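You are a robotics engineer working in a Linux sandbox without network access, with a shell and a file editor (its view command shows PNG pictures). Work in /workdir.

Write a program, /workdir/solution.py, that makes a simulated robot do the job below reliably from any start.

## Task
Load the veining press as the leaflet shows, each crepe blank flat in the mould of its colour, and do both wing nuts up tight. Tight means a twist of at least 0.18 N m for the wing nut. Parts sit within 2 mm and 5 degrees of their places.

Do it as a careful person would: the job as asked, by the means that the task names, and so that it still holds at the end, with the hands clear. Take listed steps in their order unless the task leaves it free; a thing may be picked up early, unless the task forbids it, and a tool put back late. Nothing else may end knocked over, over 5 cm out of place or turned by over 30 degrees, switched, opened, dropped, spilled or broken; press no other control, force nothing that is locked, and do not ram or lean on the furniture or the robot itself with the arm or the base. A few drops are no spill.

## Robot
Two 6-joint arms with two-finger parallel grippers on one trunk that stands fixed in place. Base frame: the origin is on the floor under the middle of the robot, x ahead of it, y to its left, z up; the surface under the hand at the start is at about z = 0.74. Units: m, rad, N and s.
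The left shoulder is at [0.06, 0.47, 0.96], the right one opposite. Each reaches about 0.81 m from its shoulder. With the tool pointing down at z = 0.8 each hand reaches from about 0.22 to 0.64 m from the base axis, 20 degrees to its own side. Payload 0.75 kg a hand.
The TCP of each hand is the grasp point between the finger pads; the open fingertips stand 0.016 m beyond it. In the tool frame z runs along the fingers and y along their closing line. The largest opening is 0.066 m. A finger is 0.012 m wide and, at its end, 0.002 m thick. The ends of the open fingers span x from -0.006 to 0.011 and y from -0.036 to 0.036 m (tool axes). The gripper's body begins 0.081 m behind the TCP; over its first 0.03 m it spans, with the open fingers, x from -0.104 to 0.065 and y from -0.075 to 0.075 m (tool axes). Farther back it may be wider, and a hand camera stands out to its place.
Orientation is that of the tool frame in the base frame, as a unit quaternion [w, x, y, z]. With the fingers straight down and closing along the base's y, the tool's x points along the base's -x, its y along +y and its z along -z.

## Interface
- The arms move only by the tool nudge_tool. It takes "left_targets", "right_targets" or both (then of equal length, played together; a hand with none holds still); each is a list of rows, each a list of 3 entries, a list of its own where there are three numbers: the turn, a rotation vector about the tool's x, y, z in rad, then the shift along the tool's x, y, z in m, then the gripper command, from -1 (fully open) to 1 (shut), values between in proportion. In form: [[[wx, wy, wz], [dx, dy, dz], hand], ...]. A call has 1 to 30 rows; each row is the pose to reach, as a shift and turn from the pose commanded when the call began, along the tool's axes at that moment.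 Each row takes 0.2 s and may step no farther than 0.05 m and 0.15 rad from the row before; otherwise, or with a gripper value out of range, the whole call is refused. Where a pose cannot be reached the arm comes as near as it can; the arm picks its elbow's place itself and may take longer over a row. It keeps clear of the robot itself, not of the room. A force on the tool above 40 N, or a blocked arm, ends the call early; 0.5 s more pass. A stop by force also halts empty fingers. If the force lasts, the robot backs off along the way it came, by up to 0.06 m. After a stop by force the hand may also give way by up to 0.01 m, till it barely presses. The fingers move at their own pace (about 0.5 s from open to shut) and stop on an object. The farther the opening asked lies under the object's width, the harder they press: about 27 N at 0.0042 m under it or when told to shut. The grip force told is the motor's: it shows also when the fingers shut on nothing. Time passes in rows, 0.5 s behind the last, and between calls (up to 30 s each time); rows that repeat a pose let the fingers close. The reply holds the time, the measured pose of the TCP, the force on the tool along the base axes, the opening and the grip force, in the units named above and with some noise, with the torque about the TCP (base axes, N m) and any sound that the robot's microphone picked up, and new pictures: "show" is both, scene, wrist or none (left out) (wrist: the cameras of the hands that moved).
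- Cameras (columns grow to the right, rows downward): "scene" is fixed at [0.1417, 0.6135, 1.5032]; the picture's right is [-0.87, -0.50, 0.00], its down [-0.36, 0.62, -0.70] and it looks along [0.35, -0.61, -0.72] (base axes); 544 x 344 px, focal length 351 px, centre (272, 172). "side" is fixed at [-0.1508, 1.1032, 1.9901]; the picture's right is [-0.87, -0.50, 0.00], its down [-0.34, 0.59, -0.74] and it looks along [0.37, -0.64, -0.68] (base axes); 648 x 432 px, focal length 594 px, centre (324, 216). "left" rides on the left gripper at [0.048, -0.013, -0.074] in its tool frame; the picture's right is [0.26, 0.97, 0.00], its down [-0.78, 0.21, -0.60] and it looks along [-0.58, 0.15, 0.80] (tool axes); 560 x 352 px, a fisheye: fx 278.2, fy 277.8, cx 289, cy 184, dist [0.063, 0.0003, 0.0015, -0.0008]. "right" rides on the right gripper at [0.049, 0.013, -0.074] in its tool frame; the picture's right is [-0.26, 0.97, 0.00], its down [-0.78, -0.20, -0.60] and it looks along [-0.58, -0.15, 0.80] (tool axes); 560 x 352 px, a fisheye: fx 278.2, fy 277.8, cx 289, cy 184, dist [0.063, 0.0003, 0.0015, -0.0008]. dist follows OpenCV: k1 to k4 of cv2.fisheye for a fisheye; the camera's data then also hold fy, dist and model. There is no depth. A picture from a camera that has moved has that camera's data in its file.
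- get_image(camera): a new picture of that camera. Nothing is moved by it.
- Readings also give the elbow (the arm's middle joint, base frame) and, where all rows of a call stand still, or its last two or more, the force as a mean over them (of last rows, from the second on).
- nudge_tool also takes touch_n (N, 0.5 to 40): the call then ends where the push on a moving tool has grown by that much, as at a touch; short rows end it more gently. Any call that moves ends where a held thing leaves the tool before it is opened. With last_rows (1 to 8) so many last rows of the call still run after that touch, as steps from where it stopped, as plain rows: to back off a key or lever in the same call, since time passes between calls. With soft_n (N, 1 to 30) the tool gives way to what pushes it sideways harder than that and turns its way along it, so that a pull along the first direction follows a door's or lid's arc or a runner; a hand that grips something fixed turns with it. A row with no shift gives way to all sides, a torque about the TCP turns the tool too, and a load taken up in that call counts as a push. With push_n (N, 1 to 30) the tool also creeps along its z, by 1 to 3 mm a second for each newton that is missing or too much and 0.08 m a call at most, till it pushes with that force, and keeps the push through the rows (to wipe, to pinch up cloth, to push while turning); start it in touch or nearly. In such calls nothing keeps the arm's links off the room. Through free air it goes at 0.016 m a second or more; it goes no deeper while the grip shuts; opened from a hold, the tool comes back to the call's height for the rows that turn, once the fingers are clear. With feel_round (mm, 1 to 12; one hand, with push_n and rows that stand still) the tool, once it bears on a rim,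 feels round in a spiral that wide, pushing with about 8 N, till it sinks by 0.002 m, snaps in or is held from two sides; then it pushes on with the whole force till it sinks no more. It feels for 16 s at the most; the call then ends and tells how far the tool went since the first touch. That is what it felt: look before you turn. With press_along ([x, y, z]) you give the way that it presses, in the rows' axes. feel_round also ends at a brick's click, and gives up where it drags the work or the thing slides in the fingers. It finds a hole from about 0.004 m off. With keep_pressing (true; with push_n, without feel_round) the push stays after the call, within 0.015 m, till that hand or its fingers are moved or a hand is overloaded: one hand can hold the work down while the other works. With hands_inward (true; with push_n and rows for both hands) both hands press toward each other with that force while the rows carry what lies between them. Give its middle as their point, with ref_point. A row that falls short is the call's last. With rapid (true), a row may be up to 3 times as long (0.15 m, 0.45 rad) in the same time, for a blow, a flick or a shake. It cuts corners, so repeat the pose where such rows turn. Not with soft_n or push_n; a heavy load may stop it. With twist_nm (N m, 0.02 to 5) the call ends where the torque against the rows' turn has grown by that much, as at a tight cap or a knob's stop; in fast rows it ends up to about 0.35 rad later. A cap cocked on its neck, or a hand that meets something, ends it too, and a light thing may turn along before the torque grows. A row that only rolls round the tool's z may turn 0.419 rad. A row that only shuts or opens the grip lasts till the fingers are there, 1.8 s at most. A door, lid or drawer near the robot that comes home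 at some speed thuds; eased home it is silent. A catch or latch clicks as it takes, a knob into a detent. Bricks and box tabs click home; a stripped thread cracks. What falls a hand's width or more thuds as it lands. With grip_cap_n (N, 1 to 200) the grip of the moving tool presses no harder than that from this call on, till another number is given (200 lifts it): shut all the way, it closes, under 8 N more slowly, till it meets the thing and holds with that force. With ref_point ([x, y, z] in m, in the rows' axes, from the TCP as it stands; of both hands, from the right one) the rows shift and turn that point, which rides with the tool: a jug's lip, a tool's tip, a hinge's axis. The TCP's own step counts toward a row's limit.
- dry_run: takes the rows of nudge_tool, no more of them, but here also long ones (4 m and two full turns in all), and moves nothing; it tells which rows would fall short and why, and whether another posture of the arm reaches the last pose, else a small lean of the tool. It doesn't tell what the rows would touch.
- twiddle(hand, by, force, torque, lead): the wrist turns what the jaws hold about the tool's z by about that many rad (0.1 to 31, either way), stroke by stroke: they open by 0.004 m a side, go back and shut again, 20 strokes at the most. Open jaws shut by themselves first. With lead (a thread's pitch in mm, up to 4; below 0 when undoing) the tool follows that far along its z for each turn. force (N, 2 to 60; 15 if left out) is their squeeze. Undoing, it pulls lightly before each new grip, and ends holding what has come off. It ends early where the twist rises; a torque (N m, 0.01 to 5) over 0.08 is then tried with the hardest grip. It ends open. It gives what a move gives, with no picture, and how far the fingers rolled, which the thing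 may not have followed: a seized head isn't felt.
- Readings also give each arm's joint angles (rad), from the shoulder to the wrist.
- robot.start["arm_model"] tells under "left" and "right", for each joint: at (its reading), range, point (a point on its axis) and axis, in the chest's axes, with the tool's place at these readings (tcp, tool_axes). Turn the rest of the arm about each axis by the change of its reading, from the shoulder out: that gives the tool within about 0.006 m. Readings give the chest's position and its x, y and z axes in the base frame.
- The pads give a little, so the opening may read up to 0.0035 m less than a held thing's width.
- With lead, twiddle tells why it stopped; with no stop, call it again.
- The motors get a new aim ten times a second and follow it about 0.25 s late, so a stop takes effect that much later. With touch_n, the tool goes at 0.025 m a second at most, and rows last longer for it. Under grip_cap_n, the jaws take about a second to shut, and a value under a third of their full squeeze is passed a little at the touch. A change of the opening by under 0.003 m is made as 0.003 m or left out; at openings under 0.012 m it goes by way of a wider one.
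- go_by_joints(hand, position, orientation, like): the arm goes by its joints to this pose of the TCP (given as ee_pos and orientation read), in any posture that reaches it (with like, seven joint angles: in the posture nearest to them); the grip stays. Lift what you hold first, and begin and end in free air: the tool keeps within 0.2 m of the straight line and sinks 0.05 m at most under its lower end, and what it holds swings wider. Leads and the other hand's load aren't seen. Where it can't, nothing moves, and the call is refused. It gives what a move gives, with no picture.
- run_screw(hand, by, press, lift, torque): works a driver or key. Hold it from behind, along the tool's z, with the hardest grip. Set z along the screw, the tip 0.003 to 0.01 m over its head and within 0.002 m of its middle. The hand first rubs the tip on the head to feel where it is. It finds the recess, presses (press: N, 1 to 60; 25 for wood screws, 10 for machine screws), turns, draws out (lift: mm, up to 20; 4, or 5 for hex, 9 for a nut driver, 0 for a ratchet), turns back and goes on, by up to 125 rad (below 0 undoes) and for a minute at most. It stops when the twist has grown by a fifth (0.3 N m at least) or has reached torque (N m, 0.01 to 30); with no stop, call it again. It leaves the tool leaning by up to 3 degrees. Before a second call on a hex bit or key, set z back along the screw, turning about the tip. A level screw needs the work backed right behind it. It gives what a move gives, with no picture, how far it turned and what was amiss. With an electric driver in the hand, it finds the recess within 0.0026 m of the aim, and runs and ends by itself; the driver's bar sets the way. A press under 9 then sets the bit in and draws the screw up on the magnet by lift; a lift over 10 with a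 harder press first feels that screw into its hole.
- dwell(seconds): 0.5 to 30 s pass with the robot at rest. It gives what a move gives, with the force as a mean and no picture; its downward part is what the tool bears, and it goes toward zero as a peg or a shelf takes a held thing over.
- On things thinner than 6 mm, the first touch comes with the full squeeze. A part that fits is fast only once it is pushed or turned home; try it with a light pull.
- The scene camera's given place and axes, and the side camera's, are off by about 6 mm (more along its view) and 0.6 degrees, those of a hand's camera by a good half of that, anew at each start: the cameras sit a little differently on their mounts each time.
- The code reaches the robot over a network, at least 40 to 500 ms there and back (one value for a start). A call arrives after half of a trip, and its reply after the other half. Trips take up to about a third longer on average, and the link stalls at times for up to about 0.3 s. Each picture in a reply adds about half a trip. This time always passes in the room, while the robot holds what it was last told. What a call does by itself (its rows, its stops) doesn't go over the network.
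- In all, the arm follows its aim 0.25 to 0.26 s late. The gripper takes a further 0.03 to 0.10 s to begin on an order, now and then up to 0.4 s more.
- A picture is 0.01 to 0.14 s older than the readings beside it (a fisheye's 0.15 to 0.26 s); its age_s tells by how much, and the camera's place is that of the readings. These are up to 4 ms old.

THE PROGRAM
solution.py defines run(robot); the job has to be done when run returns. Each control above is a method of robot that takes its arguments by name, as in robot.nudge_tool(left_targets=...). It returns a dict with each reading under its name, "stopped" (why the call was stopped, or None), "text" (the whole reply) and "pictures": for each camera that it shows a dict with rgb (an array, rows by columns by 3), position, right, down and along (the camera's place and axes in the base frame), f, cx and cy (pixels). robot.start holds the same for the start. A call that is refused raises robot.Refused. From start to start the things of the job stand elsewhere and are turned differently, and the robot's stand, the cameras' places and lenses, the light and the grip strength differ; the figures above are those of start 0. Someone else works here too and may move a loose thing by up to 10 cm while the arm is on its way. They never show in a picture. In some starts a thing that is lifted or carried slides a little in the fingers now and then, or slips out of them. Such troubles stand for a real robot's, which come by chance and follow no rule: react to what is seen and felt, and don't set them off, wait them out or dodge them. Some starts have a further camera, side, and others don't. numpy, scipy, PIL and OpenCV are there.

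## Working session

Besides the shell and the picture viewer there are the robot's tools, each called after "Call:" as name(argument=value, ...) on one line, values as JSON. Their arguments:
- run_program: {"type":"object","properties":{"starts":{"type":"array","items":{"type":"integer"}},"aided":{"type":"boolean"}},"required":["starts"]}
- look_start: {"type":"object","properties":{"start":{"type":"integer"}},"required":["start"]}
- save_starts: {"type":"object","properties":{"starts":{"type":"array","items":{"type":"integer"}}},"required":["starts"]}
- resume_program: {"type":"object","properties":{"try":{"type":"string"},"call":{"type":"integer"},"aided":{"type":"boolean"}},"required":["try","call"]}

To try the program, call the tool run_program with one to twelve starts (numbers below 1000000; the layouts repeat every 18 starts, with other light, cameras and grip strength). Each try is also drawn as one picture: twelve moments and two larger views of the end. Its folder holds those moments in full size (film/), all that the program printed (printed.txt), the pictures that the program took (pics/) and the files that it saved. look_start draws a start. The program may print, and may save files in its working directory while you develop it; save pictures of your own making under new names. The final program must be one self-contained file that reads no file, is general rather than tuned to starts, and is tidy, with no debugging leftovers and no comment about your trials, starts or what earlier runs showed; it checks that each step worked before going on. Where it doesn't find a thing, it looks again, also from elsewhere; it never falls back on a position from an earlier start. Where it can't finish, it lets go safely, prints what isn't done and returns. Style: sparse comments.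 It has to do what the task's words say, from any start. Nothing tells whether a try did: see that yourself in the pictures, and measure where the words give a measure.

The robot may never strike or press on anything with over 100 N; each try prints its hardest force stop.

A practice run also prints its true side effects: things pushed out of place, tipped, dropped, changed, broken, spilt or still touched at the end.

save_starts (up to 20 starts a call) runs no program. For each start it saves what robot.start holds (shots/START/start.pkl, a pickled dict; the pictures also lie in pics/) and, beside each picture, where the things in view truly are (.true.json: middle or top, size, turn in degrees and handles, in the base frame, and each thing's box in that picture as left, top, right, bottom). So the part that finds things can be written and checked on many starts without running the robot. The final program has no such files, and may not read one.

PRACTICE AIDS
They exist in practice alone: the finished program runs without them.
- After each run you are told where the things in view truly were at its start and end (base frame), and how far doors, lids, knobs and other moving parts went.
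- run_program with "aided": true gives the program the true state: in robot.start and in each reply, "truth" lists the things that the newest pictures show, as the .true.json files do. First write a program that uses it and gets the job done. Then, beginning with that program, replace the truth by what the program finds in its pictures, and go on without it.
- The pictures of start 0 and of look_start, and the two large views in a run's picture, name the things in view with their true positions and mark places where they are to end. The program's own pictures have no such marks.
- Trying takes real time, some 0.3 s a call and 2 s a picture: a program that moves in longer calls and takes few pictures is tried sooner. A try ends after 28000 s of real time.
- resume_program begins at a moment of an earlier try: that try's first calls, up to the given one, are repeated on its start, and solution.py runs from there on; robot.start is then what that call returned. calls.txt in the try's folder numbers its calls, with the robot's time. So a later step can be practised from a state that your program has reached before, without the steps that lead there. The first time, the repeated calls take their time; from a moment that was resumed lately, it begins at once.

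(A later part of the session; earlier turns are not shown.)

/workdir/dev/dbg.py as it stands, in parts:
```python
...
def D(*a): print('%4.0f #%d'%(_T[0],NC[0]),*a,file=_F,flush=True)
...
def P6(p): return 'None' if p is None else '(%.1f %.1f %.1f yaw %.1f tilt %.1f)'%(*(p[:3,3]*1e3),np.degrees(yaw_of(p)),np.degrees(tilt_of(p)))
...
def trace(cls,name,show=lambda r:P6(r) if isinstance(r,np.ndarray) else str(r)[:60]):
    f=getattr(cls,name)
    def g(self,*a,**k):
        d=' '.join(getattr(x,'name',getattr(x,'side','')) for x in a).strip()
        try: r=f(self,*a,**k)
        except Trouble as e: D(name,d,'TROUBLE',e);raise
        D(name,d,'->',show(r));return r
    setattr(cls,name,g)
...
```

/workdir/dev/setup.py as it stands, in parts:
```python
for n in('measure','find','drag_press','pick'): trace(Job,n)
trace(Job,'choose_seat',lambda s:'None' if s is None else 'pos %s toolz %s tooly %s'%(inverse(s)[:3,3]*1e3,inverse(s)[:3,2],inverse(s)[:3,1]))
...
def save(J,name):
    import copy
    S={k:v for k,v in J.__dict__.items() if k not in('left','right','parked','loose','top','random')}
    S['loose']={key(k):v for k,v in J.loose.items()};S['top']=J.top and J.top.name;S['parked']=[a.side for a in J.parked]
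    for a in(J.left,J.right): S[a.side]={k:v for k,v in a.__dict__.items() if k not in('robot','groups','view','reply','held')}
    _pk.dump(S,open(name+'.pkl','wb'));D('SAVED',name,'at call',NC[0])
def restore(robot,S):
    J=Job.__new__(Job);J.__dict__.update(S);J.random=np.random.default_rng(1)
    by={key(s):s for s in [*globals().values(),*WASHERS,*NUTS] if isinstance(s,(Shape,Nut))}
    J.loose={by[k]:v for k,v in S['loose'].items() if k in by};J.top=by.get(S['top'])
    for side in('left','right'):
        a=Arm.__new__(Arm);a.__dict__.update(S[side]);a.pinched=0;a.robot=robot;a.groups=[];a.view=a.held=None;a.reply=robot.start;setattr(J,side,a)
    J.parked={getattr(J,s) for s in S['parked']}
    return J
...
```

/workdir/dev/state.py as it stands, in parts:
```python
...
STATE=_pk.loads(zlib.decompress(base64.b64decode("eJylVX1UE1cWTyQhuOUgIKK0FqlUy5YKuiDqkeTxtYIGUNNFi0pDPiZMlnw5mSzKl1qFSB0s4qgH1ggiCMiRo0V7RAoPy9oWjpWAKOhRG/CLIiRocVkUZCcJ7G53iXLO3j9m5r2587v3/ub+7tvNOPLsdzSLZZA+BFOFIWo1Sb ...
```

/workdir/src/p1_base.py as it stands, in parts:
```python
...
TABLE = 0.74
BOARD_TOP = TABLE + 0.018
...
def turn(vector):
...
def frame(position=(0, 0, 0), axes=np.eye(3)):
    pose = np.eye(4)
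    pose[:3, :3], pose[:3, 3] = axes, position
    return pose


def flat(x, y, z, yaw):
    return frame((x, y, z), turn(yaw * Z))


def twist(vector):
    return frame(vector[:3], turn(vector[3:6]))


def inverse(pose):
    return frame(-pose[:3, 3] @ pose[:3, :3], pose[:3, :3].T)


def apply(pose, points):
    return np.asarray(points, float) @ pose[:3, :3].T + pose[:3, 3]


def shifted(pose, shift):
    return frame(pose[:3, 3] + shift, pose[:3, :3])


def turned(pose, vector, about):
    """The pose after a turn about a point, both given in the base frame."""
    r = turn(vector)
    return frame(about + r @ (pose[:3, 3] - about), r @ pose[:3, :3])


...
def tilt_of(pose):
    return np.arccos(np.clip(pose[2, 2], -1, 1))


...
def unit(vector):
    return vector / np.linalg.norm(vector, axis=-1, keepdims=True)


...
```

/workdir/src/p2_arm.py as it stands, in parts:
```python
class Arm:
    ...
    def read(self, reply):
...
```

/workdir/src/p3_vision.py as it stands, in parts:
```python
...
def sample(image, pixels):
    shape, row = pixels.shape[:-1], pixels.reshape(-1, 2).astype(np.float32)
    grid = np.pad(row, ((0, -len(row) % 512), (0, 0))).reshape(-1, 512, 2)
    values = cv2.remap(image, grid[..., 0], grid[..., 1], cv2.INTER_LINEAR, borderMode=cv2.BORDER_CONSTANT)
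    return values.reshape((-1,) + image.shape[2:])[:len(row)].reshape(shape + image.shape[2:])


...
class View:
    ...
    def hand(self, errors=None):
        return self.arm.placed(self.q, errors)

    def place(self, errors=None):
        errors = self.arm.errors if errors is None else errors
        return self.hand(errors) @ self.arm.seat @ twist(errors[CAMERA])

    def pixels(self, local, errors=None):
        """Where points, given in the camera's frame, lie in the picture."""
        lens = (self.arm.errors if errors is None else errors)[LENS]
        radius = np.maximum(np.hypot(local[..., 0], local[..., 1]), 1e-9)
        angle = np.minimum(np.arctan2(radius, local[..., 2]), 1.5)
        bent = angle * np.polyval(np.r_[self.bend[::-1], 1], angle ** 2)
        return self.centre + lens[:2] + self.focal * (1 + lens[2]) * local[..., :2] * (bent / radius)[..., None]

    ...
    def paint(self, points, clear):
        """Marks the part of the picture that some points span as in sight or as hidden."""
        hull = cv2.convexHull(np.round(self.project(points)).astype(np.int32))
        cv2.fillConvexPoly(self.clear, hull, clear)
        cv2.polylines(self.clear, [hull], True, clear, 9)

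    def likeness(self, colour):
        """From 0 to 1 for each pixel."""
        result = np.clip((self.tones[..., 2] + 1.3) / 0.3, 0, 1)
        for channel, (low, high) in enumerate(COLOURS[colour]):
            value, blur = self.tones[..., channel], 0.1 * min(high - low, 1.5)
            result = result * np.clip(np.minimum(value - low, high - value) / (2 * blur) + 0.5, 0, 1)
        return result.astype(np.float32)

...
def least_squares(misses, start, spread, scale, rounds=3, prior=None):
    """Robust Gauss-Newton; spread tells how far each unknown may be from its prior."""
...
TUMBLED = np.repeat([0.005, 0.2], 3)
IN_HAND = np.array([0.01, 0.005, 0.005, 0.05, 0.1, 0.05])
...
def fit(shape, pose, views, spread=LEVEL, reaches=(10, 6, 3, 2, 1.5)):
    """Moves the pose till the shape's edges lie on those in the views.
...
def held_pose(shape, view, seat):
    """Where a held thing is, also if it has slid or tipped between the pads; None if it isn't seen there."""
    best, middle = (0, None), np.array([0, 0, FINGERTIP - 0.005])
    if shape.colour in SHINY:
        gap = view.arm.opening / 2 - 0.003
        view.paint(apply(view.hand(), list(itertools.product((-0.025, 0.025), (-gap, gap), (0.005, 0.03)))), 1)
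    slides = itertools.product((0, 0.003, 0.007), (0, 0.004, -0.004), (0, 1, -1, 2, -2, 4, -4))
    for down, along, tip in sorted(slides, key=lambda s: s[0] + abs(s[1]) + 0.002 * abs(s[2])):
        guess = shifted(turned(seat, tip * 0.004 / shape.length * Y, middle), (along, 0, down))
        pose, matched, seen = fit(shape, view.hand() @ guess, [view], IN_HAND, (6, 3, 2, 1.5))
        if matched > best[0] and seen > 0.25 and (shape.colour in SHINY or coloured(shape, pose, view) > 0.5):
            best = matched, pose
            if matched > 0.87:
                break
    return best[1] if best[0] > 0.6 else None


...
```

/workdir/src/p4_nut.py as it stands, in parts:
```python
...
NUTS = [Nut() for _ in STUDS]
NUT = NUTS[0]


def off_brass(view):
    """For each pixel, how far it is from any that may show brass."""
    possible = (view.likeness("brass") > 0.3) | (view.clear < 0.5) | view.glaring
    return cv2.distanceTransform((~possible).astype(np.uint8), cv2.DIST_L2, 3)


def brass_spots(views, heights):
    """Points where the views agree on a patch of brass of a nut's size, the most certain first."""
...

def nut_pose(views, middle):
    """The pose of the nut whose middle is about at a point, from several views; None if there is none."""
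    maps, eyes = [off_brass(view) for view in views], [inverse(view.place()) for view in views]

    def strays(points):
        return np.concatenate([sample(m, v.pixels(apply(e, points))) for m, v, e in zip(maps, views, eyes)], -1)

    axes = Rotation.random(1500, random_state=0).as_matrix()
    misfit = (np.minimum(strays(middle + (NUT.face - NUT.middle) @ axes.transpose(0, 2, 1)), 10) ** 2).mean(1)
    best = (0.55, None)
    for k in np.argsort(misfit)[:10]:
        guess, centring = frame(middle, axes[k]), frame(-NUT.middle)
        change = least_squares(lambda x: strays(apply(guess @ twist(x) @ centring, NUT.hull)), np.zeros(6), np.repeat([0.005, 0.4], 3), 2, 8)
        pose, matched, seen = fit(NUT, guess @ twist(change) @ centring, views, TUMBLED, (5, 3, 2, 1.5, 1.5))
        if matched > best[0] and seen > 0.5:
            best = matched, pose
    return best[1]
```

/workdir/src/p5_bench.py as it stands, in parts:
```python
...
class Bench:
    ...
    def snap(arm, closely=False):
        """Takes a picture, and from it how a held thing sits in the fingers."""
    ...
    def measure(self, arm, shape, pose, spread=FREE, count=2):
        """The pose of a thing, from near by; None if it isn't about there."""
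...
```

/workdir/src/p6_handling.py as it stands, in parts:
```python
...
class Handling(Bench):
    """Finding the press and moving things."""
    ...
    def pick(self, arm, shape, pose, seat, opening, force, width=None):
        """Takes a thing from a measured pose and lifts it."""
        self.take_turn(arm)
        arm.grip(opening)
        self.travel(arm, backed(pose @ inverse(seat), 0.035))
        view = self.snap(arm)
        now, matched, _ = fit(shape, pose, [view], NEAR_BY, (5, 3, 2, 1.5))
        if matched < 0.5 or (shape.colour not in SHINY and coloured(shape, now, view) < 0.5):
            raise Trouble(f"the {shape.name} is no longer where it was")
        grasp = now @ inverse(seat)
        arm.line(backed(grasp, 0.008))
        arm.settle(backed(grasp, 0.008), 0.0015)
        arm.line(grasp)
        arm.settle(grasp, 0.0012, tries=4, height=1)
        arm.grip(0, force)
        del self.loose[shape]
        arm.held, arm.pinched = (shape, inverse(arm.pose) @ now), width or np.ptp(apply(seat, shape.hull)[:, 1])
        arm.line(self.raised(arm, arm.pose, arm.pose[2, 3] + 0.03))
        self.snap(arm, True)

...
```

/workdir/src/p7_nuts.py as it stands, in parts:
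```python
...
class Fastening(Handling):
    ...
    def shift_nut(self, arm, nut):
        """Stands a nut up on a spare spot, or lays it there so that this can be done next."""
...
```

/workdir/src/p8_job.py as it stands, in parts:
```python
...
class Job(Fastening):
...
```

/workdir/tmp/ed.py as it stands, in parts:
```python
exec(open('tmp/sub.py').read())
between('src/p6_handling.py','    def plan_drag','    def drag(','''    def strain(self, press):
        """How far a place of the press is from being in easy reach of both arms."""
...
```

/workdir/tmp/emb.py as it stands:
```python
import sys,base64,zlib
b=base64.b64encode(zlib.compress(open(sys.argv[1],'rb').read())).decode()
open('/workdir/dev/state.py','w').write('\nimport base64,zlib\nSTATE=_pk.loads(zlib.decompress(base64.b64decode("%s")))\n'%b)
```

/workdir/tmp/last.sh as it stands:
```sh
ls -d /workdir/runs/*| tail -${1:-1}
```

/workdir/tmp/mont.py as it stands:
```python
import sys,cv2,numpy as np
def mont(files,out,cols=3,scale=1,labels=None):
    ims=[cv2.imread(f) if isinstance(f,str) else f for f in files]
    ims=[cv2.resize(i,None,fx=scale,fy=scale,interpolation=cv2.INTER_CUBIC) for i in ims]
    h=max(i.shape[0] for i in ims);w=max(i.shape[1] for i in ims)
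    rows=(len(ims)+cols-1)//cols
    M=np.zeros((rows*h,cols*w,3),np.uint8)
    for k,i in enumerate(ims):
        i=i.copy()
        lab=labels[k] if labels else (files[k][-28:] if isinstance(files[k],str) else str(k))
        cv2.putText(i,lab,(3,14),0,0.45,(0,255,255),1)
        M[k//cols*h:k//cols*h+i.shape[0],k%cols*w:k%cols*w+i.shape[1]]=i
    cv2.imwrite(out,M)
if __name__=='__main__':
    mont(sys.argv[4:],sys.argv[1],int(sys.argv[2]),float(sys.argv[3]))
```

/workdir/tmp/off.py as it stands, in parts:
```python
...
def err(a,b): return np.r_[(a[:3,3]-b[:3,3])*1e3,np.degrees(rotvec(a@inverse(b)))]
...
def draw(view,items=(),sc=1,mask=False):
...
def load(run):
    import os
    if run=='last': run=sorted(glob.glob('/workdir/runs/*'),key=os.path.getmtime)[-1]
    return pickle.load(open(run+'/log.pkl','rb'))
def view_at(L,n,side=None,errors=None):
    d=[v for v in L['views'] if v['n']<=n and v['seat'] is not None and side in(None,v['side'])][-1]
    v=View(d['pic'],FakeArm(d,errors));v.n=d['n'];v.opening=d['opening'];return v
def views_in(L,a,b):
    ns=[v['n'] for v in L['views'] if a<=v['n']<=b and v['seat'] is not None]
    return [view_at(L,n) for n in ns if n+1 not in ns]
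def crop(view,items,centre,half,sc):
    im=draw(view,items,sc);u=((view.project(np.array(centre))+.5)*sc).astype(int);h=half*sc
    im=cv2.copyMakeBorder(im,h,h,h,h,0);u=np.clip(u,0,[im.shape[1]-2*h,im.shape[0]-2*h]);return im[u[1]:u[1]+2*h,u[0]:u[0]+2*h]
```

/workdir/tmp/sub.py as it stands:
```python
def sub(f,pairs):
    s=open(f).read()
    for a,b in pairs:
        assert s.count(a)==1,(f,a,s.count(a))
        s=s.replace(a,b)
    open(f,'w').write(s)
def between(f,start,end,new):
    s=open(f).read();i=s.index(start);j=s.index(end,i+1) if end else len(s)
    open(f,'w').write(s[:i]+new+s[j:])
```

View /workdir/tmp/m1.png

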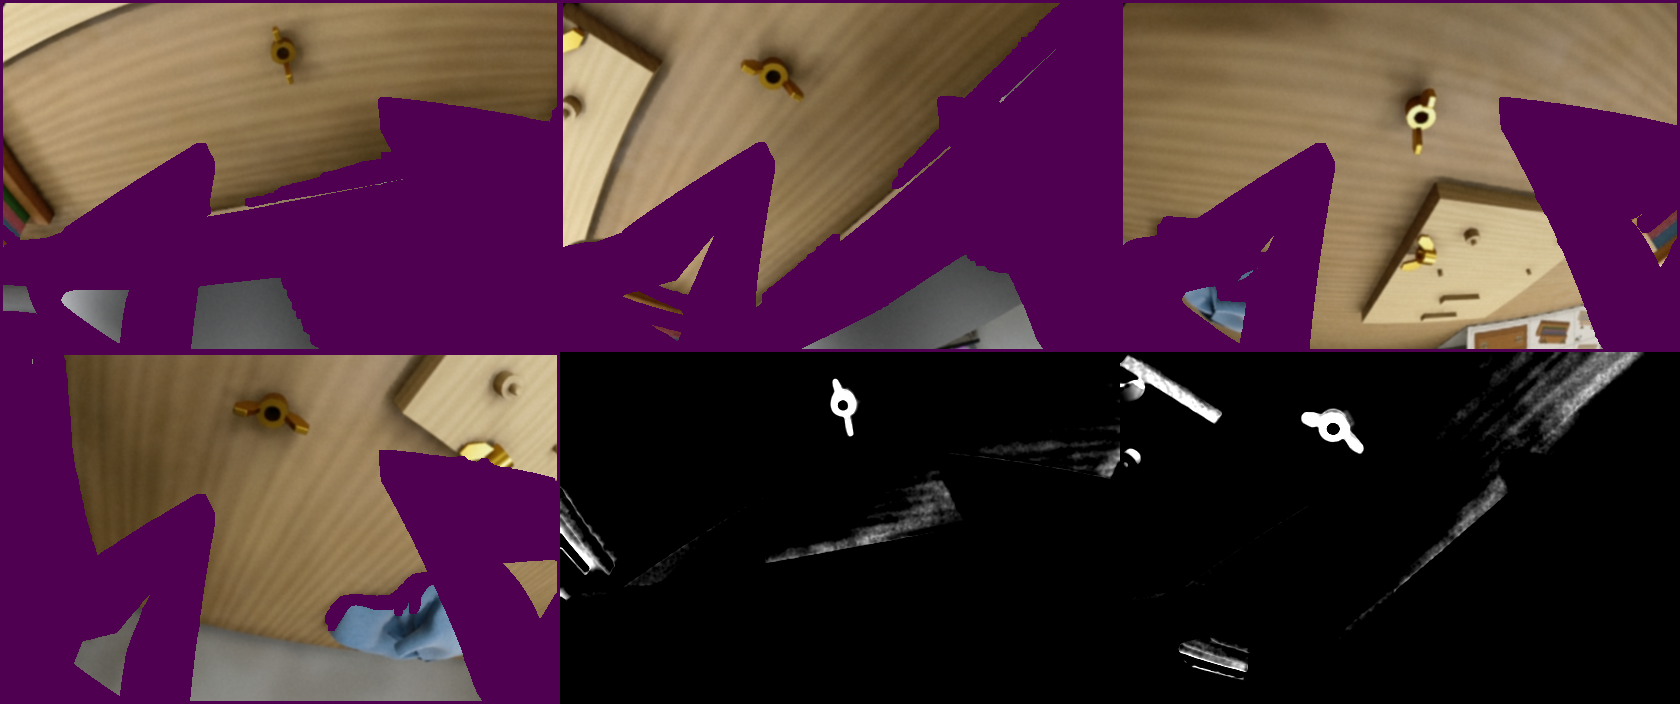

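```bash
cd /workdir && cat > tmp/v.py <<'EOF'
exec(open('/workdir/tmp/off.py').read())
L=load('last');vs=views_in(L,119,125)
print([v.n for v in vs]);vs=vs[1:]
p=flat(.303,-.361,.74,np.radians(2))
np.set_printoptions(precision=4)
s=brass_spots(vs,[0.749]);print(s,[unit(v.place()[:3,3]-s[0]) for v in vs])
r=fit(NUT,p,vs,TUMBLED,(8,5,3,2,1.5,1.5));print(err(r[0],p),r[1:])
print(nut_pose(vs,s[0]),nut_pose(vs,np.array([.303,-.361,.749])))
mont([crop(v,[(NUT,r[0])],apply(p,NUT.middle),50,4) for v in vs],'tmp/m1.png')
EOF
python3 tmp/v.py
```

```text
[119, 121, 123, 125]
[array([ 0.3075, -0.363 ,  0.7597]), array([ 0.4408, -0.33  ,  0.7504])] [array([ 0.2289, -0.316 ,  0.9207]), array([-0.507 , -0.2845,  0.8137]), array([-0.072 ,  0.3839,  0.9206])]
[ 1.6576 -1.1633  0.2149  0.3866  0.2216  0.3937] (np.float64(0.9343434343434344), np.float64(1.0))
None [[ 0.999  -0.0425  0.0153  0.3045]
 [ 0.0426  0.9991 -0.0045 -0.3622]
 [-0.0151  0.0051  0.9999  0.7401]
 [ 0.      0.      0.      1.    ]]
```

View /workdir/tmp/m1.png

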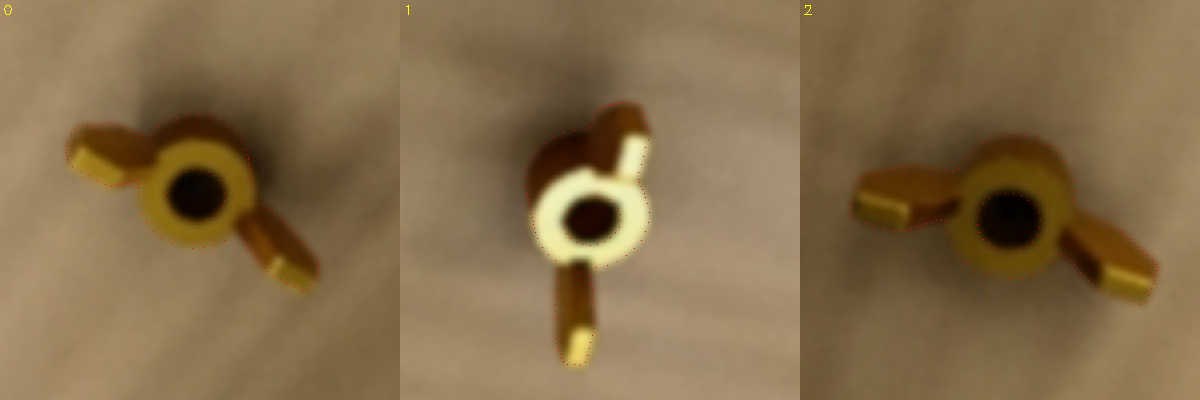

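```bash
cd /workdir && python3 - <<'EOF'
import sys;sys.path.insert(0,'tmp')
from sub import *
between('src/p4_nut.py','def nut_pose(',None,'''def nut_pose(views, spot):
    """The pose of the nut that several views show about at a point; None if there is none."""
    maps, eyes = [off_brass(view) for view in views], [inverse(view.place()) for view in views]

    def strays(points):
        return np.concatenate([sample(m, v.pixels(apply(e, points))) for m, v, e in zip(maps, views, eyes)], -1)

    sight = sum(unit(view.place()[:3, 3] - spot) for view in views)
    axes, centring = Rotation.random(1500, random_state=0).as_matrix(), frame(-NUT.middle)
    best = (0.55, None)
    for height in sorted((*NUT_HEIGHTS, spot[2]), key=lambda z: abs(z - spot[2])):
        middle = spot + sight * (height - spot[2]) / sight[2]
        misfit = (np.minimum(strays(middle + (NUT.face - NUT.middle) @ axes.transpose(0, 2, 1)), 10) ** 2).mean(1)
        for k in np.argsort(misfit)[:10]:
            guess = frame(middle, axes[k])
            change = least_squares(lambda x: strays(apply(guess @ twist(x) @ centring, NUT.hull)), np.zeros(6), np.repeat([0.005, 0.4], 3), 2, 8)
            pose, matched, seen = fit(NUT, guess @ twist(change) @ centring, views, TUMBLED, (5, 3, 2, 1.5, 1.5))
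            if matched > best[0] and seen > 0.5:
                best = matched, pose
        if best[0] > 0.8:
            break
    return best[1]

''')
sub('src/p4_nut.py',[('NUT = NUTS[0]\n','NUT, NUT_HEIGHTS = NUTS[0], (TABLE + 0.009, BOARD_TOP + 0.009)\n')])
EOF
python3 tmp/v.py | tail -8; python3 tmp/emb.py runs/036_start1/s2.pkl
cat > dev/e25.py <<'EOF'

def truth(arm,name):
    return [([round(v,4) for v in t['centre']],t.get('yaw'),t.get('tilt')) for t in arm.reply.get('truth',[]) if name in t['name']]
@guarded
def run(robot):
    J=restore(robot,STATE);arm=J.right
    for n in NUTS:
        for k in range(3):
            t=_tm.process_time();J.shift_nut(arm,n);D('cpu',_tm.process_time()-t,'left at',P6(J.loose[n]))
            J.loose[n]=J.measure(arm,n,J.loose[n]);D(truth(arm,'nut'))
            if tilt_of(J.loose[n])<0.15: break
    save(J,'s3')
EOF
cat >> dev/setup.py <<'EOF'
_pick=Handling.pick
def _p(self,arm,shape,pose,seat,*a):
    g=pose@inverse(seat);D('pick',shape.name,'at',P6(pose),'toolz',g[:3,2],'tooly',g[:3,1],'seat',seat[:3,3]*1e3,a)
    _pick(self,arm,shape,pose,seat,*a);D('   picked open %.1f'%(arm.opening*1e3),'vs plan',err(arm.held[1],seat))
Job.pick=_p
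trace(Job,'setting_down',lambda s:'None' if s is None else 'pos %s toolz %s'%(s[:3,3]*1e3,s[:3,2]))
EOF
sed -i "s/for n in('measure','find','drag_press','pick')/for n in('measure','find','drag_press')/" dev/setup.py
./build.sh dev/dbg.py dev/setup.py dev/state.py dev/e25.py
```

```text
[ 1.6576 -1.1633  0.2149  0.3866  0.2216  0.3937] (np.float64(0.9343434343434344), np.float64(1.0))
[[ 0.9991 -0.042  -0.0078  0.3049]
 [ 0.0419  0.9991 -0.0074 -0.3621]
 [ 0.0081  0.007   0.9999  0.7402]
 [ 0.      0.      0.      1.    ]] [[ 0.999  -0.0425  0.0153  0.3045]
 [ 0.0426  0.9991 -0.0045 -0.3622]
 [-0.0151  0.0051  0.9999  0.7401]
 [ 0.      0.      0.      1.    ]]
```

Call:
resume_program(try="036_start1", call=549, aided=true)

```text
start 1: the program ran to its end; ended at 1185 s after 36 calls; force stops 0; side effects: press nut is still touched; picture: runs/037_start1/film.png
truly, at the start (base frame, m): veining press base middle [0.534, 0.103, 0.788], turned -11.0 degrees; leaf mould middle [0.564, 0.377, 0.773], turned -86.0 degrees; wired leaf blank middle [0.682, -0.205, 0.767], turned -90.0 degrees; petal mould middle [0.412, 0.366, 0.773], turned -86.0 degrees; wired petal blank middle [0.617, -0.205, 0.767], turned -90.0 degrees; cover mould middle [0.64, 0.383, 0.773], turned -86.0 degrees; pressure plate middle [0.488, 0.371, 0.773], turned -86.0 degrees; thick washer middle [0.481, -0.145, 0.767], turned -90.0 degrees; thick washer middle [0.482, -0.265, 0.767], turned -90.0 degrees; wing nut middle [0.532, -0.089, 0.75], turned 25.0 degrees; wing nut middle [0.51, -0.302, 0.766], turned -11.0 degrees; blank board middle [0.582, -0.205, 0.755], turned -90.0 degrees; blue linen napkin middle [0.527, -0.51, 0.76], its own corners [[0.515,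 -0.512, 0.741], [0.455, -0.566, 0.741], [0.544, -0.542, 0.787], [0.643, -0.487, 0.741]], 16% lying open
truly, at the end (base frame, m): veining press base middle [0.31, -0.019, 0.788], turned -14.0 degrees; leaf mould middle [0.309, -0.019, 0.769], turned 166.0 degrees; petal mould middle [0.309, -0.019, 0.783], turned 166.0 degrees; cover mould middle [0.309, -0.019, 0.797], turned 166.0 degrees; pressure plate middle [0.309, -0.019, 0.811], turned 166.0 degrees; thick washer middle [0.374, -0.035, 0.819], turned 50.0 degrees; thick washer middle [0.245, -0.003, 0.819], turned 67.0 degrees; wing nut middle [0.303, -0.363, 0.75], turned -179.0 degrees; wing nut middle [0.422, -0.336, 0.793], turned -4.0 degrees; blank board middle [0.504, -0.245, 0.755], turned -96.0 degrees; blue linen napkin middle [0.527, -0.51, 0.76], its own corners [[0.515, -0.512, 0.741], [0.455, -0.566, 0.741], [0.544, -0.542, 0.787], [0.643, -0.487, 0.741]], 16% lying open; mould board middle [0.526, 0.374, 0.753], turned -86.0 degrees; yellow t-shirt middle [0.568, 0.668, 0.775], its own corners (two of the hem, then the upper outer ends) [[0.628, 0.693, 0.741], [0.577, 0.646, 0.741], [0.464, 0.68, 0.742], [0.544, 0.708, 0.741]], the middle of its top edge [0.552, 0.689, 0.817], 17% lying open
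```

```bash
cd /workdir && cat $(sh tmp/last.sh)/dbg.txt
```

```text
   0 #0 pick wing nut at (533.1 -87.3 740.2 yaw -154.5 tilt 0.6) toolz [ 0.09  0.04 -0.99] tooly [-0.43  0.9  -0.01] seat [ 0.65  0.   17.97] (np.float64(0.02600000000000005), 200, np.float64(0.016000000000000007))
1132 #11    held wing nut m 0.77 moved [-2.67 -1.38  1.19  0.79  2.64  2.26]
1132 #11    picked open 14.7 vs plan [-1.93 -1.48  3.47  0.74  2.61  2.15]
1132 #11 setting_down right wing nut -> pos [ 304.28 -361.13  761.07] toolz [-0.14 -0.01 -0.99]
1148 #18 cpu 0.7514582599999999 left at (301.4 -359.8 740.0 yaw -0.4 tilt 0.1)
1163 #26 measure right wing nut -> (305.9 -361.8 740.0 yaw 2.0 tilt 0.9)
1163 #26 [([0.303, -0.363, 0.75], -179.0, 0), ([0.42, -0.334, 0.766], -18.0, 90)]
1163 #26 pick wing nut at (426.1 -322.3 765.9 yaw -17.9 tilt 89.8) toolz [-0. -0. -1.] tooly [-0.31 -0.95  0.  ] seat [ 0. -6. 11.] (np.float64(0.04000000000000016), 200, np.float64(0.012000000000000021))
1185 #36    held: LOST
1185 #36 Traceback (most recent call last):
  File "solution.py", line 1501, in run
    try: f(robot)
         ~^^^^^^^
  File "solution.py", line 1562, in run
    t=_tm.process_time();J.shift_nut(arm,n);D('cpu',_tm.process_time()-t,'left at',P6(J.loose[n]))
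                         ~~~~~~~~~~~^^^^^^^
  File "solution.py", line 1351, in shift_nut
    self.pick(arm, nut, pose, seat, jaw_gap(seat), 200, width)
    ~~~~~~~~~^^^^^^^^^^^^^^^^^^^^^^^^^^^^^^^^^^^^^^^^^^^^^^^^^
  File "solution.py", line 1548, in _p
    _pick(self,arm,shape,pose,seat,*a);D('   picked open %.1f'%(arm.opening*1e3),'vs plan',err(arm.held[1],seat))
    ~~~~~^^^^^^^^^^^^^^^^^^^^^^^^^^^^^
  File "solution.py", line 1229, in pick
    self.snap(arm, True)
    ~~~~~~~~~^^^^^^^^^^^
  File "solution.py", line 991, in snap
    raise Trouble(f"the {shape.name} is not in the fingers as it was")
<run_path>.Trouble: the wing nut is not in the fingers as it was

1185 #36 cpu 6
```

```bash
cd /workdir && cat > tmp/v.py <<'EOF'
exec(open('/workdir/tmp/off.py').read())
L=load('last');vs=views_in(L,1,36)
print([(v.n,round(v.opening*1e3,1)) for v in vs])
vs=[v for v in vs if v.n in (3,4,11,30,31,36)]
mont([crop(v,[],apply(v.hand(),[0,0,0.011]),75,3) for v in vs],'tmp/m1.png',4,labels=[str(v.n) for v in vs])
EOF
python3 tmp/v.py
```

```text
[(3, 25.8), (11, 14.7), (19, 65.8), (22, 65.8), (24, 65.8), (26, 65.8), (29, 39.8), (36, 12.5)]
```

View /workdir/tmp/m1.png

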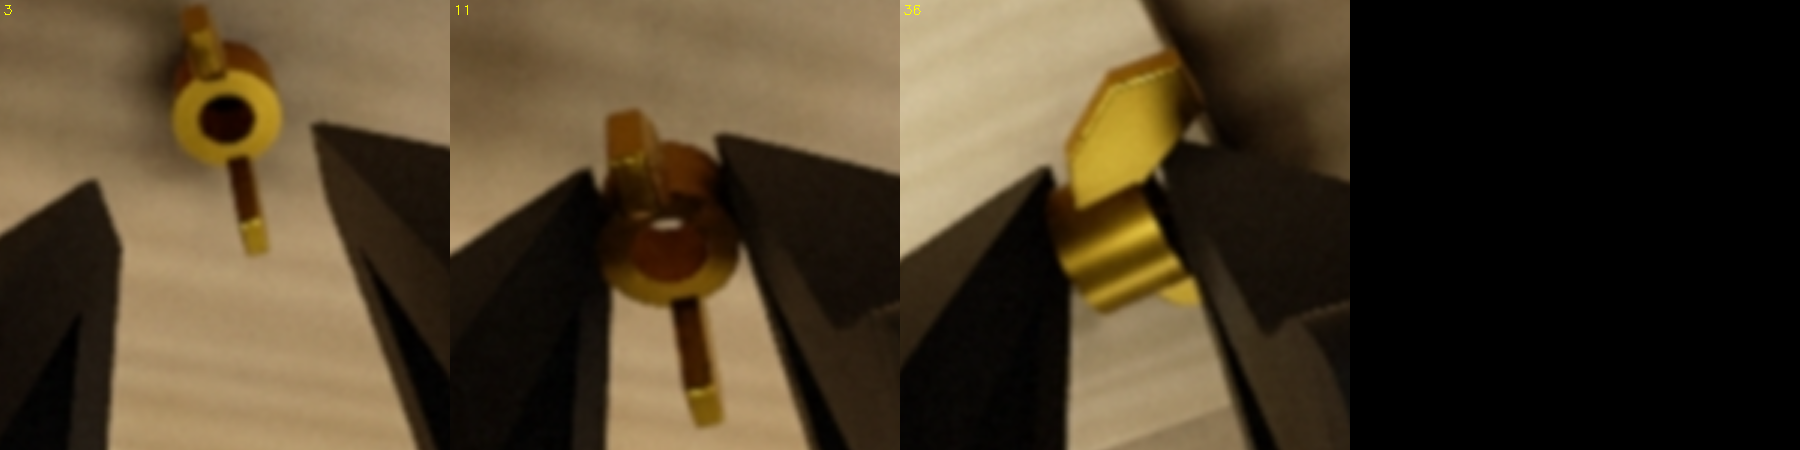

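```bash
cd /workdir && cat > tmp/v.py <<'EOF'
exec(open('/workdir/tmp/off.py').read())
L=load('last');vs=views_in(L,22,26)
p=flat(.3059,-.3618,.74,np.radians(2))
p=fit(NUT,p,vs,TUMBLED,(3,2,1.5))[0]
for v in vs:
    r=fit(NUT,p,[v],TUMBLED,(3,2,1.5,1.5));s=unit(p[:3,3]-v.place()[:3,3]);print(err(r[0],p),(r[0]-p)[:3,3]@s*1e3,r[1:])
v=view_at(L,3);p=flat(.5331,-.0873,.74,np.radians(-154.5));r=fit(NUT,p,[v],TUMBLED,(3,2,1.5,1.5));print(err(r[0],p),r[1:])
v3=crop(v,[(NUT,r[0])],apply(r[0],NUT.middle),50,6)
v=view_at(L,11);v.arm.opening=0.0147
seat=frame((0.00065,0,0.018),turn(0.1*Y)@np.diag([1,-1,-1.]))
out=[v3]
for sp in (IN_HAND,IN_HAND*[1,1,0.01,1,1,1]):
    v=view_at(L,11);v.arm.opening=0.0147
    gap=.0043;v.paint(apply(v.hand(), list(itertools.product((-0.025, 0.025), (-gap, gap), (0.005, 0.03)))), 1)
    r=fit(NUT,v.hand()@seat,[v],sp,(10,6,3,2,1.5,1.5));print(err(inverse(v.hand())@r[0],seat),r[1:])
    v.image=v.image**0.6
    out.append(crop(v,[(NUT,r[0])],apply(r[0],NUT.middle),60,5))
mont(out,'tmp/m1.png',3)
EOF
python3 tmp/v.py
```

```text
[-0.15  0.85 -1.82 -1.59 -0.2   0.41] 2.0090272252707733 (np.float64(0.9393939393939394), np.float64(1.0))
[-0.17  0.25  0.36  0.71  0.29  0.06] -0.4075563091840478 (np.float64(0.9710144927536232), np.float64(1.0))
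[ 0.95  0.33 -1.91 -0.83 -1.06  0.01] 2.1162600432743517 (np.float64(0.9347826086956522), np.float64(1.0))
[ 1.2   0.25 -1.75  0.67 -0.8   0.27] (np.float64(0.8712121212121212), np.float64(1.0))
[-1.31 -1.24  1.62 -0.26 -1.32  0.25] (np.float64(0.67), np.float64(0.7751937984496124))
[-0.35 -1.45  0.04  1.15 -0.44  0.3 ] (np.float64(0.72), np.float64(0.78125))
```

View /workdir/tmp/m1.png

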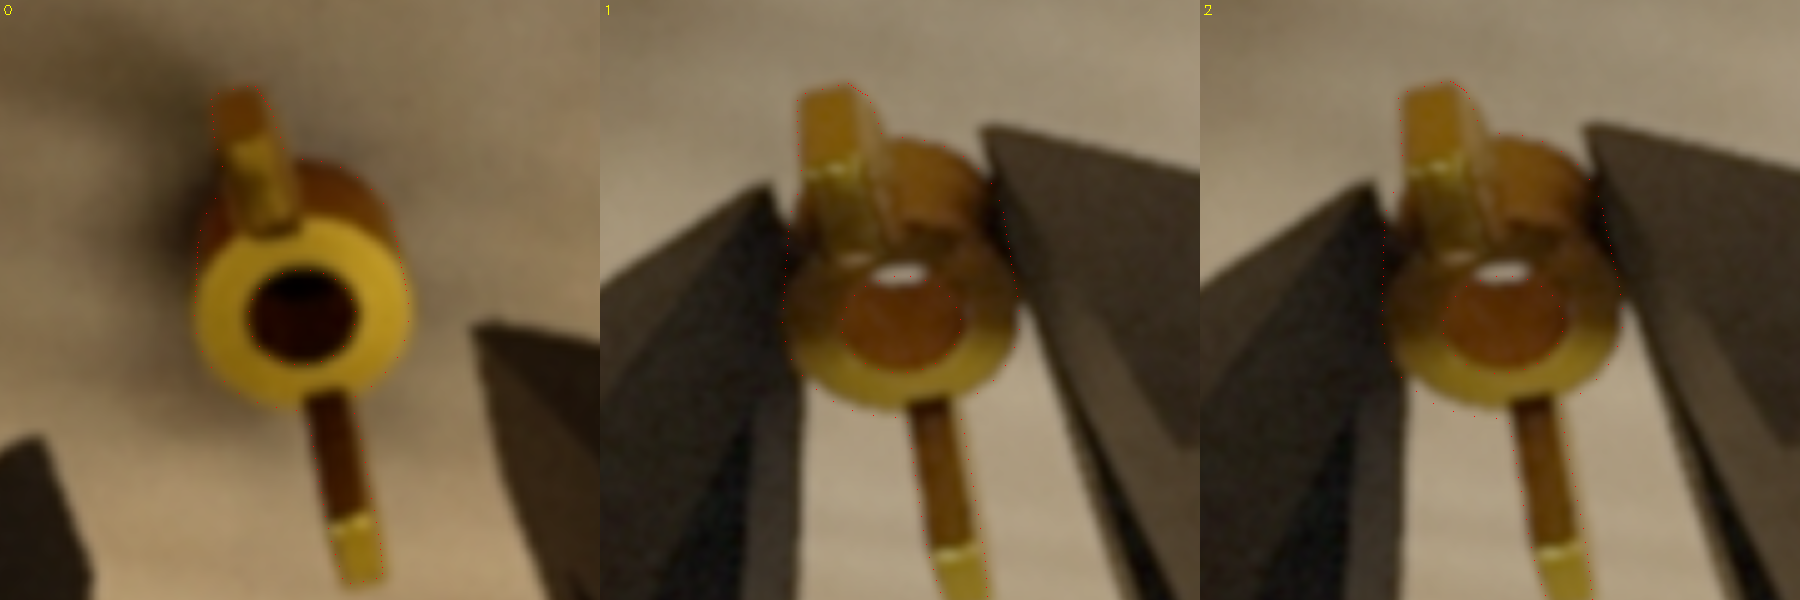

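```bash
cd /workdir && python3 - <<'EOF'
import sys;sys.path.insert(0,'tmp')
from sub import *
sub('src/p3_vision.py',[('''    slides = itertools.product((0, 0.003''','''        pose, matched, _ = fit(shape, view.hand() @ seat, [view], IN_HAND * [1, 1, 0.01, 1, 1, 1], (10, 6, 3, 2, 1.5))
        best = matched + 0.15, pose
    slides = itertools.product((0, 0.003'''),
('''        guess = shifted(turned(seat, tip''','''        if best[0] > 0.87:
            break
        guess = shifted(turned(seat, tip'''),
('''            best = matched, pose
            if matched > 0.87:
                break
    return best[1] if''','''            best = matched, pose
    return best[1] if''')])
sub('src/p6_handling.py',[('''arm.pose[2, 3] + 0.03))
        self.snap(arm, True)''','''arm.pose[2, 3] + 0.03))
        self.snap(arm, width is None)''')])
EOF
./build.sh dev/dbg.py dev/setup.py dev/state.py dev/e25.py
```

```text
(no output)
```

Call:
resume_program(try="036_start1", call=549, aided=true)

```text
start 1: the program ran to its end; ended at 1318 s after 99 calls; force stops 0; side effects: none; picture: runs/038_start1/film.png
truly, at the start (base frame, m): veining press base middle [0.534, 0.103, 0.788], turned -11.0 degrees; leaf mould middle [0.564, 0.377, 0.773], turned -86.0 degrees; wired leaf blank middle [0.682, -0.205, 0.767], turned -90.0 degrees; petal mould middle [0.412, 0.366, 0.773], turned -86.0 degrees; wired petal blank middle [0.617, -0.205, 0.767], turned -90.0 degrees; cover mould middle [0.64, 0.383, 0.773], turned -86.0 degrees; pressure plate middle [0.488, 0.371, 0.773], turned -86.0 degrees; thick washer middle [0.481, -0.145, 0.767], turned -90.0 degrees; thick washer middle [0.482, -0.265, 0.767], turned -90.0 degrees; wing nut middle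 [0.532, -0.089, 0.75], turned 25.0 degrees; wing nut middle [0.51, -0.302, 0.766], turned -11.0 degrees; blank board middle [0.582, -0.205, 0.755], turned -90.0 degrees; blue linen napkin middle [0.527, -0.51, 0.76], its own corners [[0.515, -0.512, 0.741], [0.455, -0.566, 0.741], [0.544, -0.542, 0.787], [0.643, -0.487, 0.741]], 16% lying open
truly, at the end (base frame, m): veining press base middle [0.31, -0.019, 0.788], turned -14.0 degrees; leaf mould middle [0.309, -0.019, 0.769], turned 166.0 degrees; petal mould middle [0.309, -0.019, 0.783], turned 166.0 degrees; cover mould middle [0.309, -0.019, 0.797], turned 166.0 degrees; pressure plate middle [0.309, -0.019, 0.811], turned 166.0 degrees; thick washer middle [0.374, -0.035, 0.819], turned 50.0 degrees; wing nut middle [0.301, -0.363, 0.75], turned 179.0 degrees; wing nut middle [0.337, -0.424, 0.748], turned -158.0 degrees; blue linen napkin middle [0.527, -0.51, 0.76], its own corners [[0.515, -0.512, 0.741], [0.455, -0.566, 0.741], [0.544, -0.542, 0.787], [0.643, -0.487, 0.741]], 16% lying open; blank board middle [0.504, -0.245, 0.755], turned -96.0 degrees; mould board middle [0.526, 0.374, 0.753], turned -86.0 degrees; yellow t-shirt middle [0.568, 0.668, 0.775], its own corners (two of the hem, then the upper outer ends) [[0.628, 0.693, 0.741], [0.577, 0.646, 0.741], [0.464, 0.68, 0.742], [0.544, 0.708, 0.741]], the middle of its top edge [0.552, 0.689, 0.817], 17% lying open
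```

```bash
cd /workdir && cat $(sh tmp/last.sh)/dbg.txt
```

```text
   0 #0 pick wing nut at (533.1 -87.3 740.2 yaw -154.5 tilt 0.6) toolz [ 0.09  0.04 -0.99] tooly [-0.43  0.9  -0.01] seat [ 0.65  0.   17.97] (np.float64(0.02600000000000005), 200, np.float64(0.016000000000000007))
1131 #10    held wing nut m 0.69 moved [-2.78 -1.41  0.24 -0.83 -1.48  0.35]
1131 #10    picked open 14.7 vs plan [-2.56 -1.27  2.82 -0.83 -1.88  0.51]
1131 #10 setting_down right wing nut -> pos [ 303.17 -361.56  760.61] toolz [-0.06  0.01 -1.  ]
1147 #17 cpu 0.7846669399999999 left at (300.1 -360.5 740.1 yaw 0.1 tilt 0.2)
1163 #25 measure right wing nut -> (304.0 -362.5 739.7 yaw -0.6 tilt 0.6)
1163 #25 [([0.301, -0.363, 0.75], 179.0, 0), ([0.42, -0.334, 0.766], -18.0, 90)]
1163 #25 pick wing nut at (426.1 -322.3 765.9 yaw -17.9 tilt 89.8) toolz [-0. -0. -1.] tooly [-0.31 -0.95  0.  ] seat [ 0. -6. 11.] (np.float64(0.04000000000000016), 200, np.float64(0.012000000000000021))
1183 #33    held: LOST
1183 #33    picked open 12.5 vs plan [-1.14  0.74  0.52 -0.21 -0.22  0.08]
1183 #33 setting_down right wing nut -> pos [ 307.02 -430.48  758.6 ] toolz [-0.22 -0.21 -0.95]
1202 #41 cpu 4.841779369 left at (300.7 -429.8 748.2 yaw 44.8 tilt 90.0)
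1218 #49 measure right wing nut -> (303.7 -432.6 749.3 yaw -120.1 tilt 94.8)
1218 #49 [([0.301, -0.363, 0.75], 179.0, 0), ([0.309, -0.439, 0.748], 60.0, 90)]
1218 #49 pick wing nut at (303.7 -432.6 749.3 yaw -120.1 tilt 94.8) toolz [-0.07  0.04 -1.  ] tooly [ 0.85 -0.52 -0.08] seat [ 0. -6. 11.] (np.float64(0.04000000000000014), 200, np.float64(0.012000000000000033))
1243 #60    held wing nut m 0.85 moved [-0.98  0.01  2.44  1.02  2.69 -2.15]
1243 #60    picked open 11.0 vs plan [-1.15 -0.99  3.28  0.96  2.56 -2.1 ]
1243 #60 setting_down right wing nut -> pos [ 342.46 -437.15  762.03] toolz [ 0.22  0.19 -0.96]
1253 #66 cpu 4.587115517999999 left at (339.6 -430.3 747.7 yaw -134.7 tilt 90.0)
1267 #73 measure right wing nut -> (349.9 -435.3 753.0 yaw 39.2 tilt 121.6)
1267 #73 [([0.301, -0.363, 0.75], 179.0, 0), ([0.352, -0.443, 0.747], 39.0, 122)]
1267 #73 pick wing nut at (349.9 -435.3 753.0 yaw 39.2 tilt 121.6) toolz [-0. -0. -1.] tooly [ 0.78  0.63 -0.  ] seat [12.52 -0.    5.29] (np.float64(0.04880000000000001), 200, np.float64(0.03879999999999998))
1288 #85    held wing nut m 0.80 moved [ 0.09 -0.39  0.17 -0.9  -0.9  -0.09]
1288 #85    picked open 37.4 vs plan [ 0.19 -1.25  0.18 -0.98 -1.05 -0.23]
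1288 #85 setting_down right wing nut -> pos [ 335.68 -422.94  759.16] toolz [-0.18  0.48 -0.86]
1303 #92 cpu 4.3798767089999995 left at (341.9 -430.8 748.6 yaw -157.2 tilt 90.4)
1317 #99 measure right wing nut -> None
1317 #99 [([0.301, -0.363, 0.75], 179.0, 0), ([0.337, -0.424, 0.748], -158.0, 90)]
1317 #99 Traceback (most recent call last):
  File "solution.py", line 1503, in run
    try: f(robot)
         ~^^^^^^^
  File "solution.py", line 1566, in run
    if tilt_of(J.loose[n])<0.15: break
       ~~~~~~~^^^^^^^^^^^^
  File "solution.py", line 80, in tilt_of
    return np.arccos(np.clip(pose[2, 2], -1, 1))
                             ~~~~^^^^^^
TypeError: 'NoneType' object is not subscriptable

1317 #99 cpu 19
```

```bash
cd /workdir && cat > tmp/v.py <<'EOF'
exec(open('/workdir/tmp/off.py').read())
L=load('last');vs=views_in(L,93,99)
print([v.n for v in vs]);vs=vs[-3:]
np.set_printoptions(precision=4)
s=brass_spots(vs,[0.749]);print(s,[unit(v.place()[:3,3]-s[0]) for v in vs])
ims=[draw(v,[],1,True) for v in vs]+[cv2.cvtColor((v.likeness('brass')*255).astype(np.uint8),8) for v in vs]
cv2.imwrite('tmp/m1.png',np.vstack([np.hstack(ims[:3]),np.hstack(ims[3:6])]))
EOF
python3 tmp/v.py
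```

```text
[93, 95, 97, 99]
[array([ 0.342 , -0.4235,  0.7474])] [array([ 0.1009, -0.426 ,  0.8991]), array([-0.3948,  0.0625,  0.9167]), array([0.1894, 0.2559, 0.9479])]
```

View /workdir/tmp/m1.png

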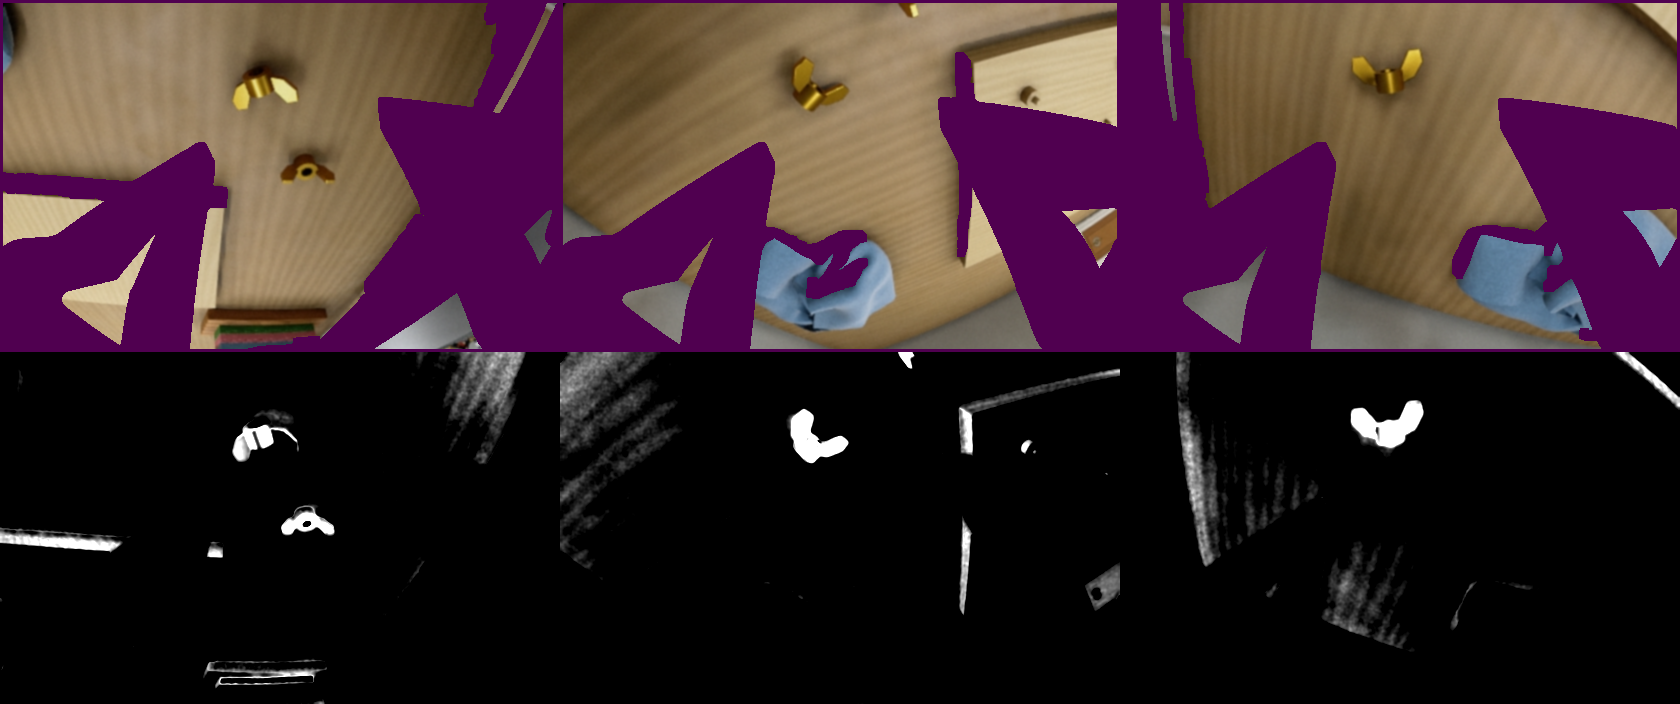

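```bash
cd /workdir && cat > tmp/v.py <<'EOF'
exec(open('/workdir/tmp/off.py').read())
L=load('last');vs=views_in(L,93,99)[-3:]
p=flat(.342,-.4235,.748,np.radians(-158))@frame(axes=turn(np.pi/2*X))
out=[]
for sg in (1,-1):
  q=flat(.342,-.4235,.748,np.radians(-158))@frame(axes=turn(sg*np.pi/2*X))@frame(-NUT.middle)
  r=fit(NUT,q,vs,TUMBLED,(10,8,5,3,2,1.5));print(sg,err(r[0],q),r[1:])
  for v in vs:
    s=fit(NUT,r[0],[v],np.array([.005,1e-5,.005,.03,.03,.03]),(8,5,3,2,1.5));print('  ',err(s[0],r[0]),s[1:],v.q)
  out+=[crop(v,[(NUT,r[0])],apply(q,NUT.middle),50,4) for v in vs]
mont(out,'tmp/m1.png')
EOF
python3 tmp/v.py
```

```text
1 [-0.63 -0.84  0.87 -9.41 15.98  0.55] (np.float64(0.6925287356321839), np.float64(1.0))
   [-0.07 -0.02  0.02  0.91  0.3   0.01] (np.float64(0.7272727272727273), np.float64(1.0)) [ 0.02  0.18  2.23  0.16  0.93 -2.11]
   [-0.28  0.03  0.08  0.98  0.79 -0.48] (np.float64(0.7115384615384616), np.float64(1.0)) [ 0.08  0.01  2.49  0.33  0.49 -0.12]
   [-0.22 -0.24  0.11 -2.28 -0.97  0.91] (np.float64(0.6964285714285714), np.float64(1.0)) [0.13 0.29 2.06 0.01 1.01 1.1 ]
-1 [-0.76 -0.12 -0.92 -3.47 -5.87 -0.39] (np.float64(0.2914285714285714), np.float64(1.0))
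   [-0.39  0.23 -0.05  0.12  0.44  0.42] (np.float64(0.3484848484848485), np.float64(1.0)) [ 0.02  0.18  2.23  0.16  0.93 -2.11]
   [-0.06 -0.37  0.02  0.69  0.24  0.07] (np.float64(0.19090909090909092), np.float64(1.0)) [ 0.08  0.01  2.49  0.33  0.49 -0.12]
   [-0.48  0.14 -0.06  0.47 -0.3   1.1 ] (np.float64(0.35185185185185186), np.float64(1.0)) [0.13 0.29 2.06 0.01 1.01 1.1 ]
```

```bash
cd /workdir && cat > tmp/v.py <<'EOF'
exec(open('/workdir/tmp/off.py').read())
L=load('last');vs=views_in(L,93,99)[-3:]
v=vs[0];pic=[d for d in L['views'] if d['n']==95][0]['pic']['rgb']
for (x,y) in ((285,92),(290,97),(242,98),(100,225),(200,50),(340,100)): print(pic[y,x],v.tones[y,x])
print(v.arm.table_tones)
L2=load('runs/036_start1');v=view_at(L2,123);pic=[d for d in L2['views'] if d['n']==123][0]['pic']['rgb']
for (x,y) in ((310,120),(292,117),(400,230),(380,280)): print(pic[y,x],v.tones[y,x])
EOF
python3 tmp/v.py
```

```text
[231 231 159] [-0.16  0.03  0.32]
[228 228 152] [-0.16  0.06  0.32]
[219 201  84] [-0.21  0.51  0.28]
[28 21 13] [ 0.06  0.06 -1.68]
[153 134 104] [ 0.01 -0.09 -0.07]
[131 110  77] [-0.    0.03 -0.23]
[0.15 0.33 5.13]
[235 241 170] [-0.16  0.01  0.36]
[226 231 173] [-0.15 -0.03  0.27]
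[206 194 149] [-0.06 -0.09  0.23]
[217 204 155] [-0.06 -0.07  0.26]
```

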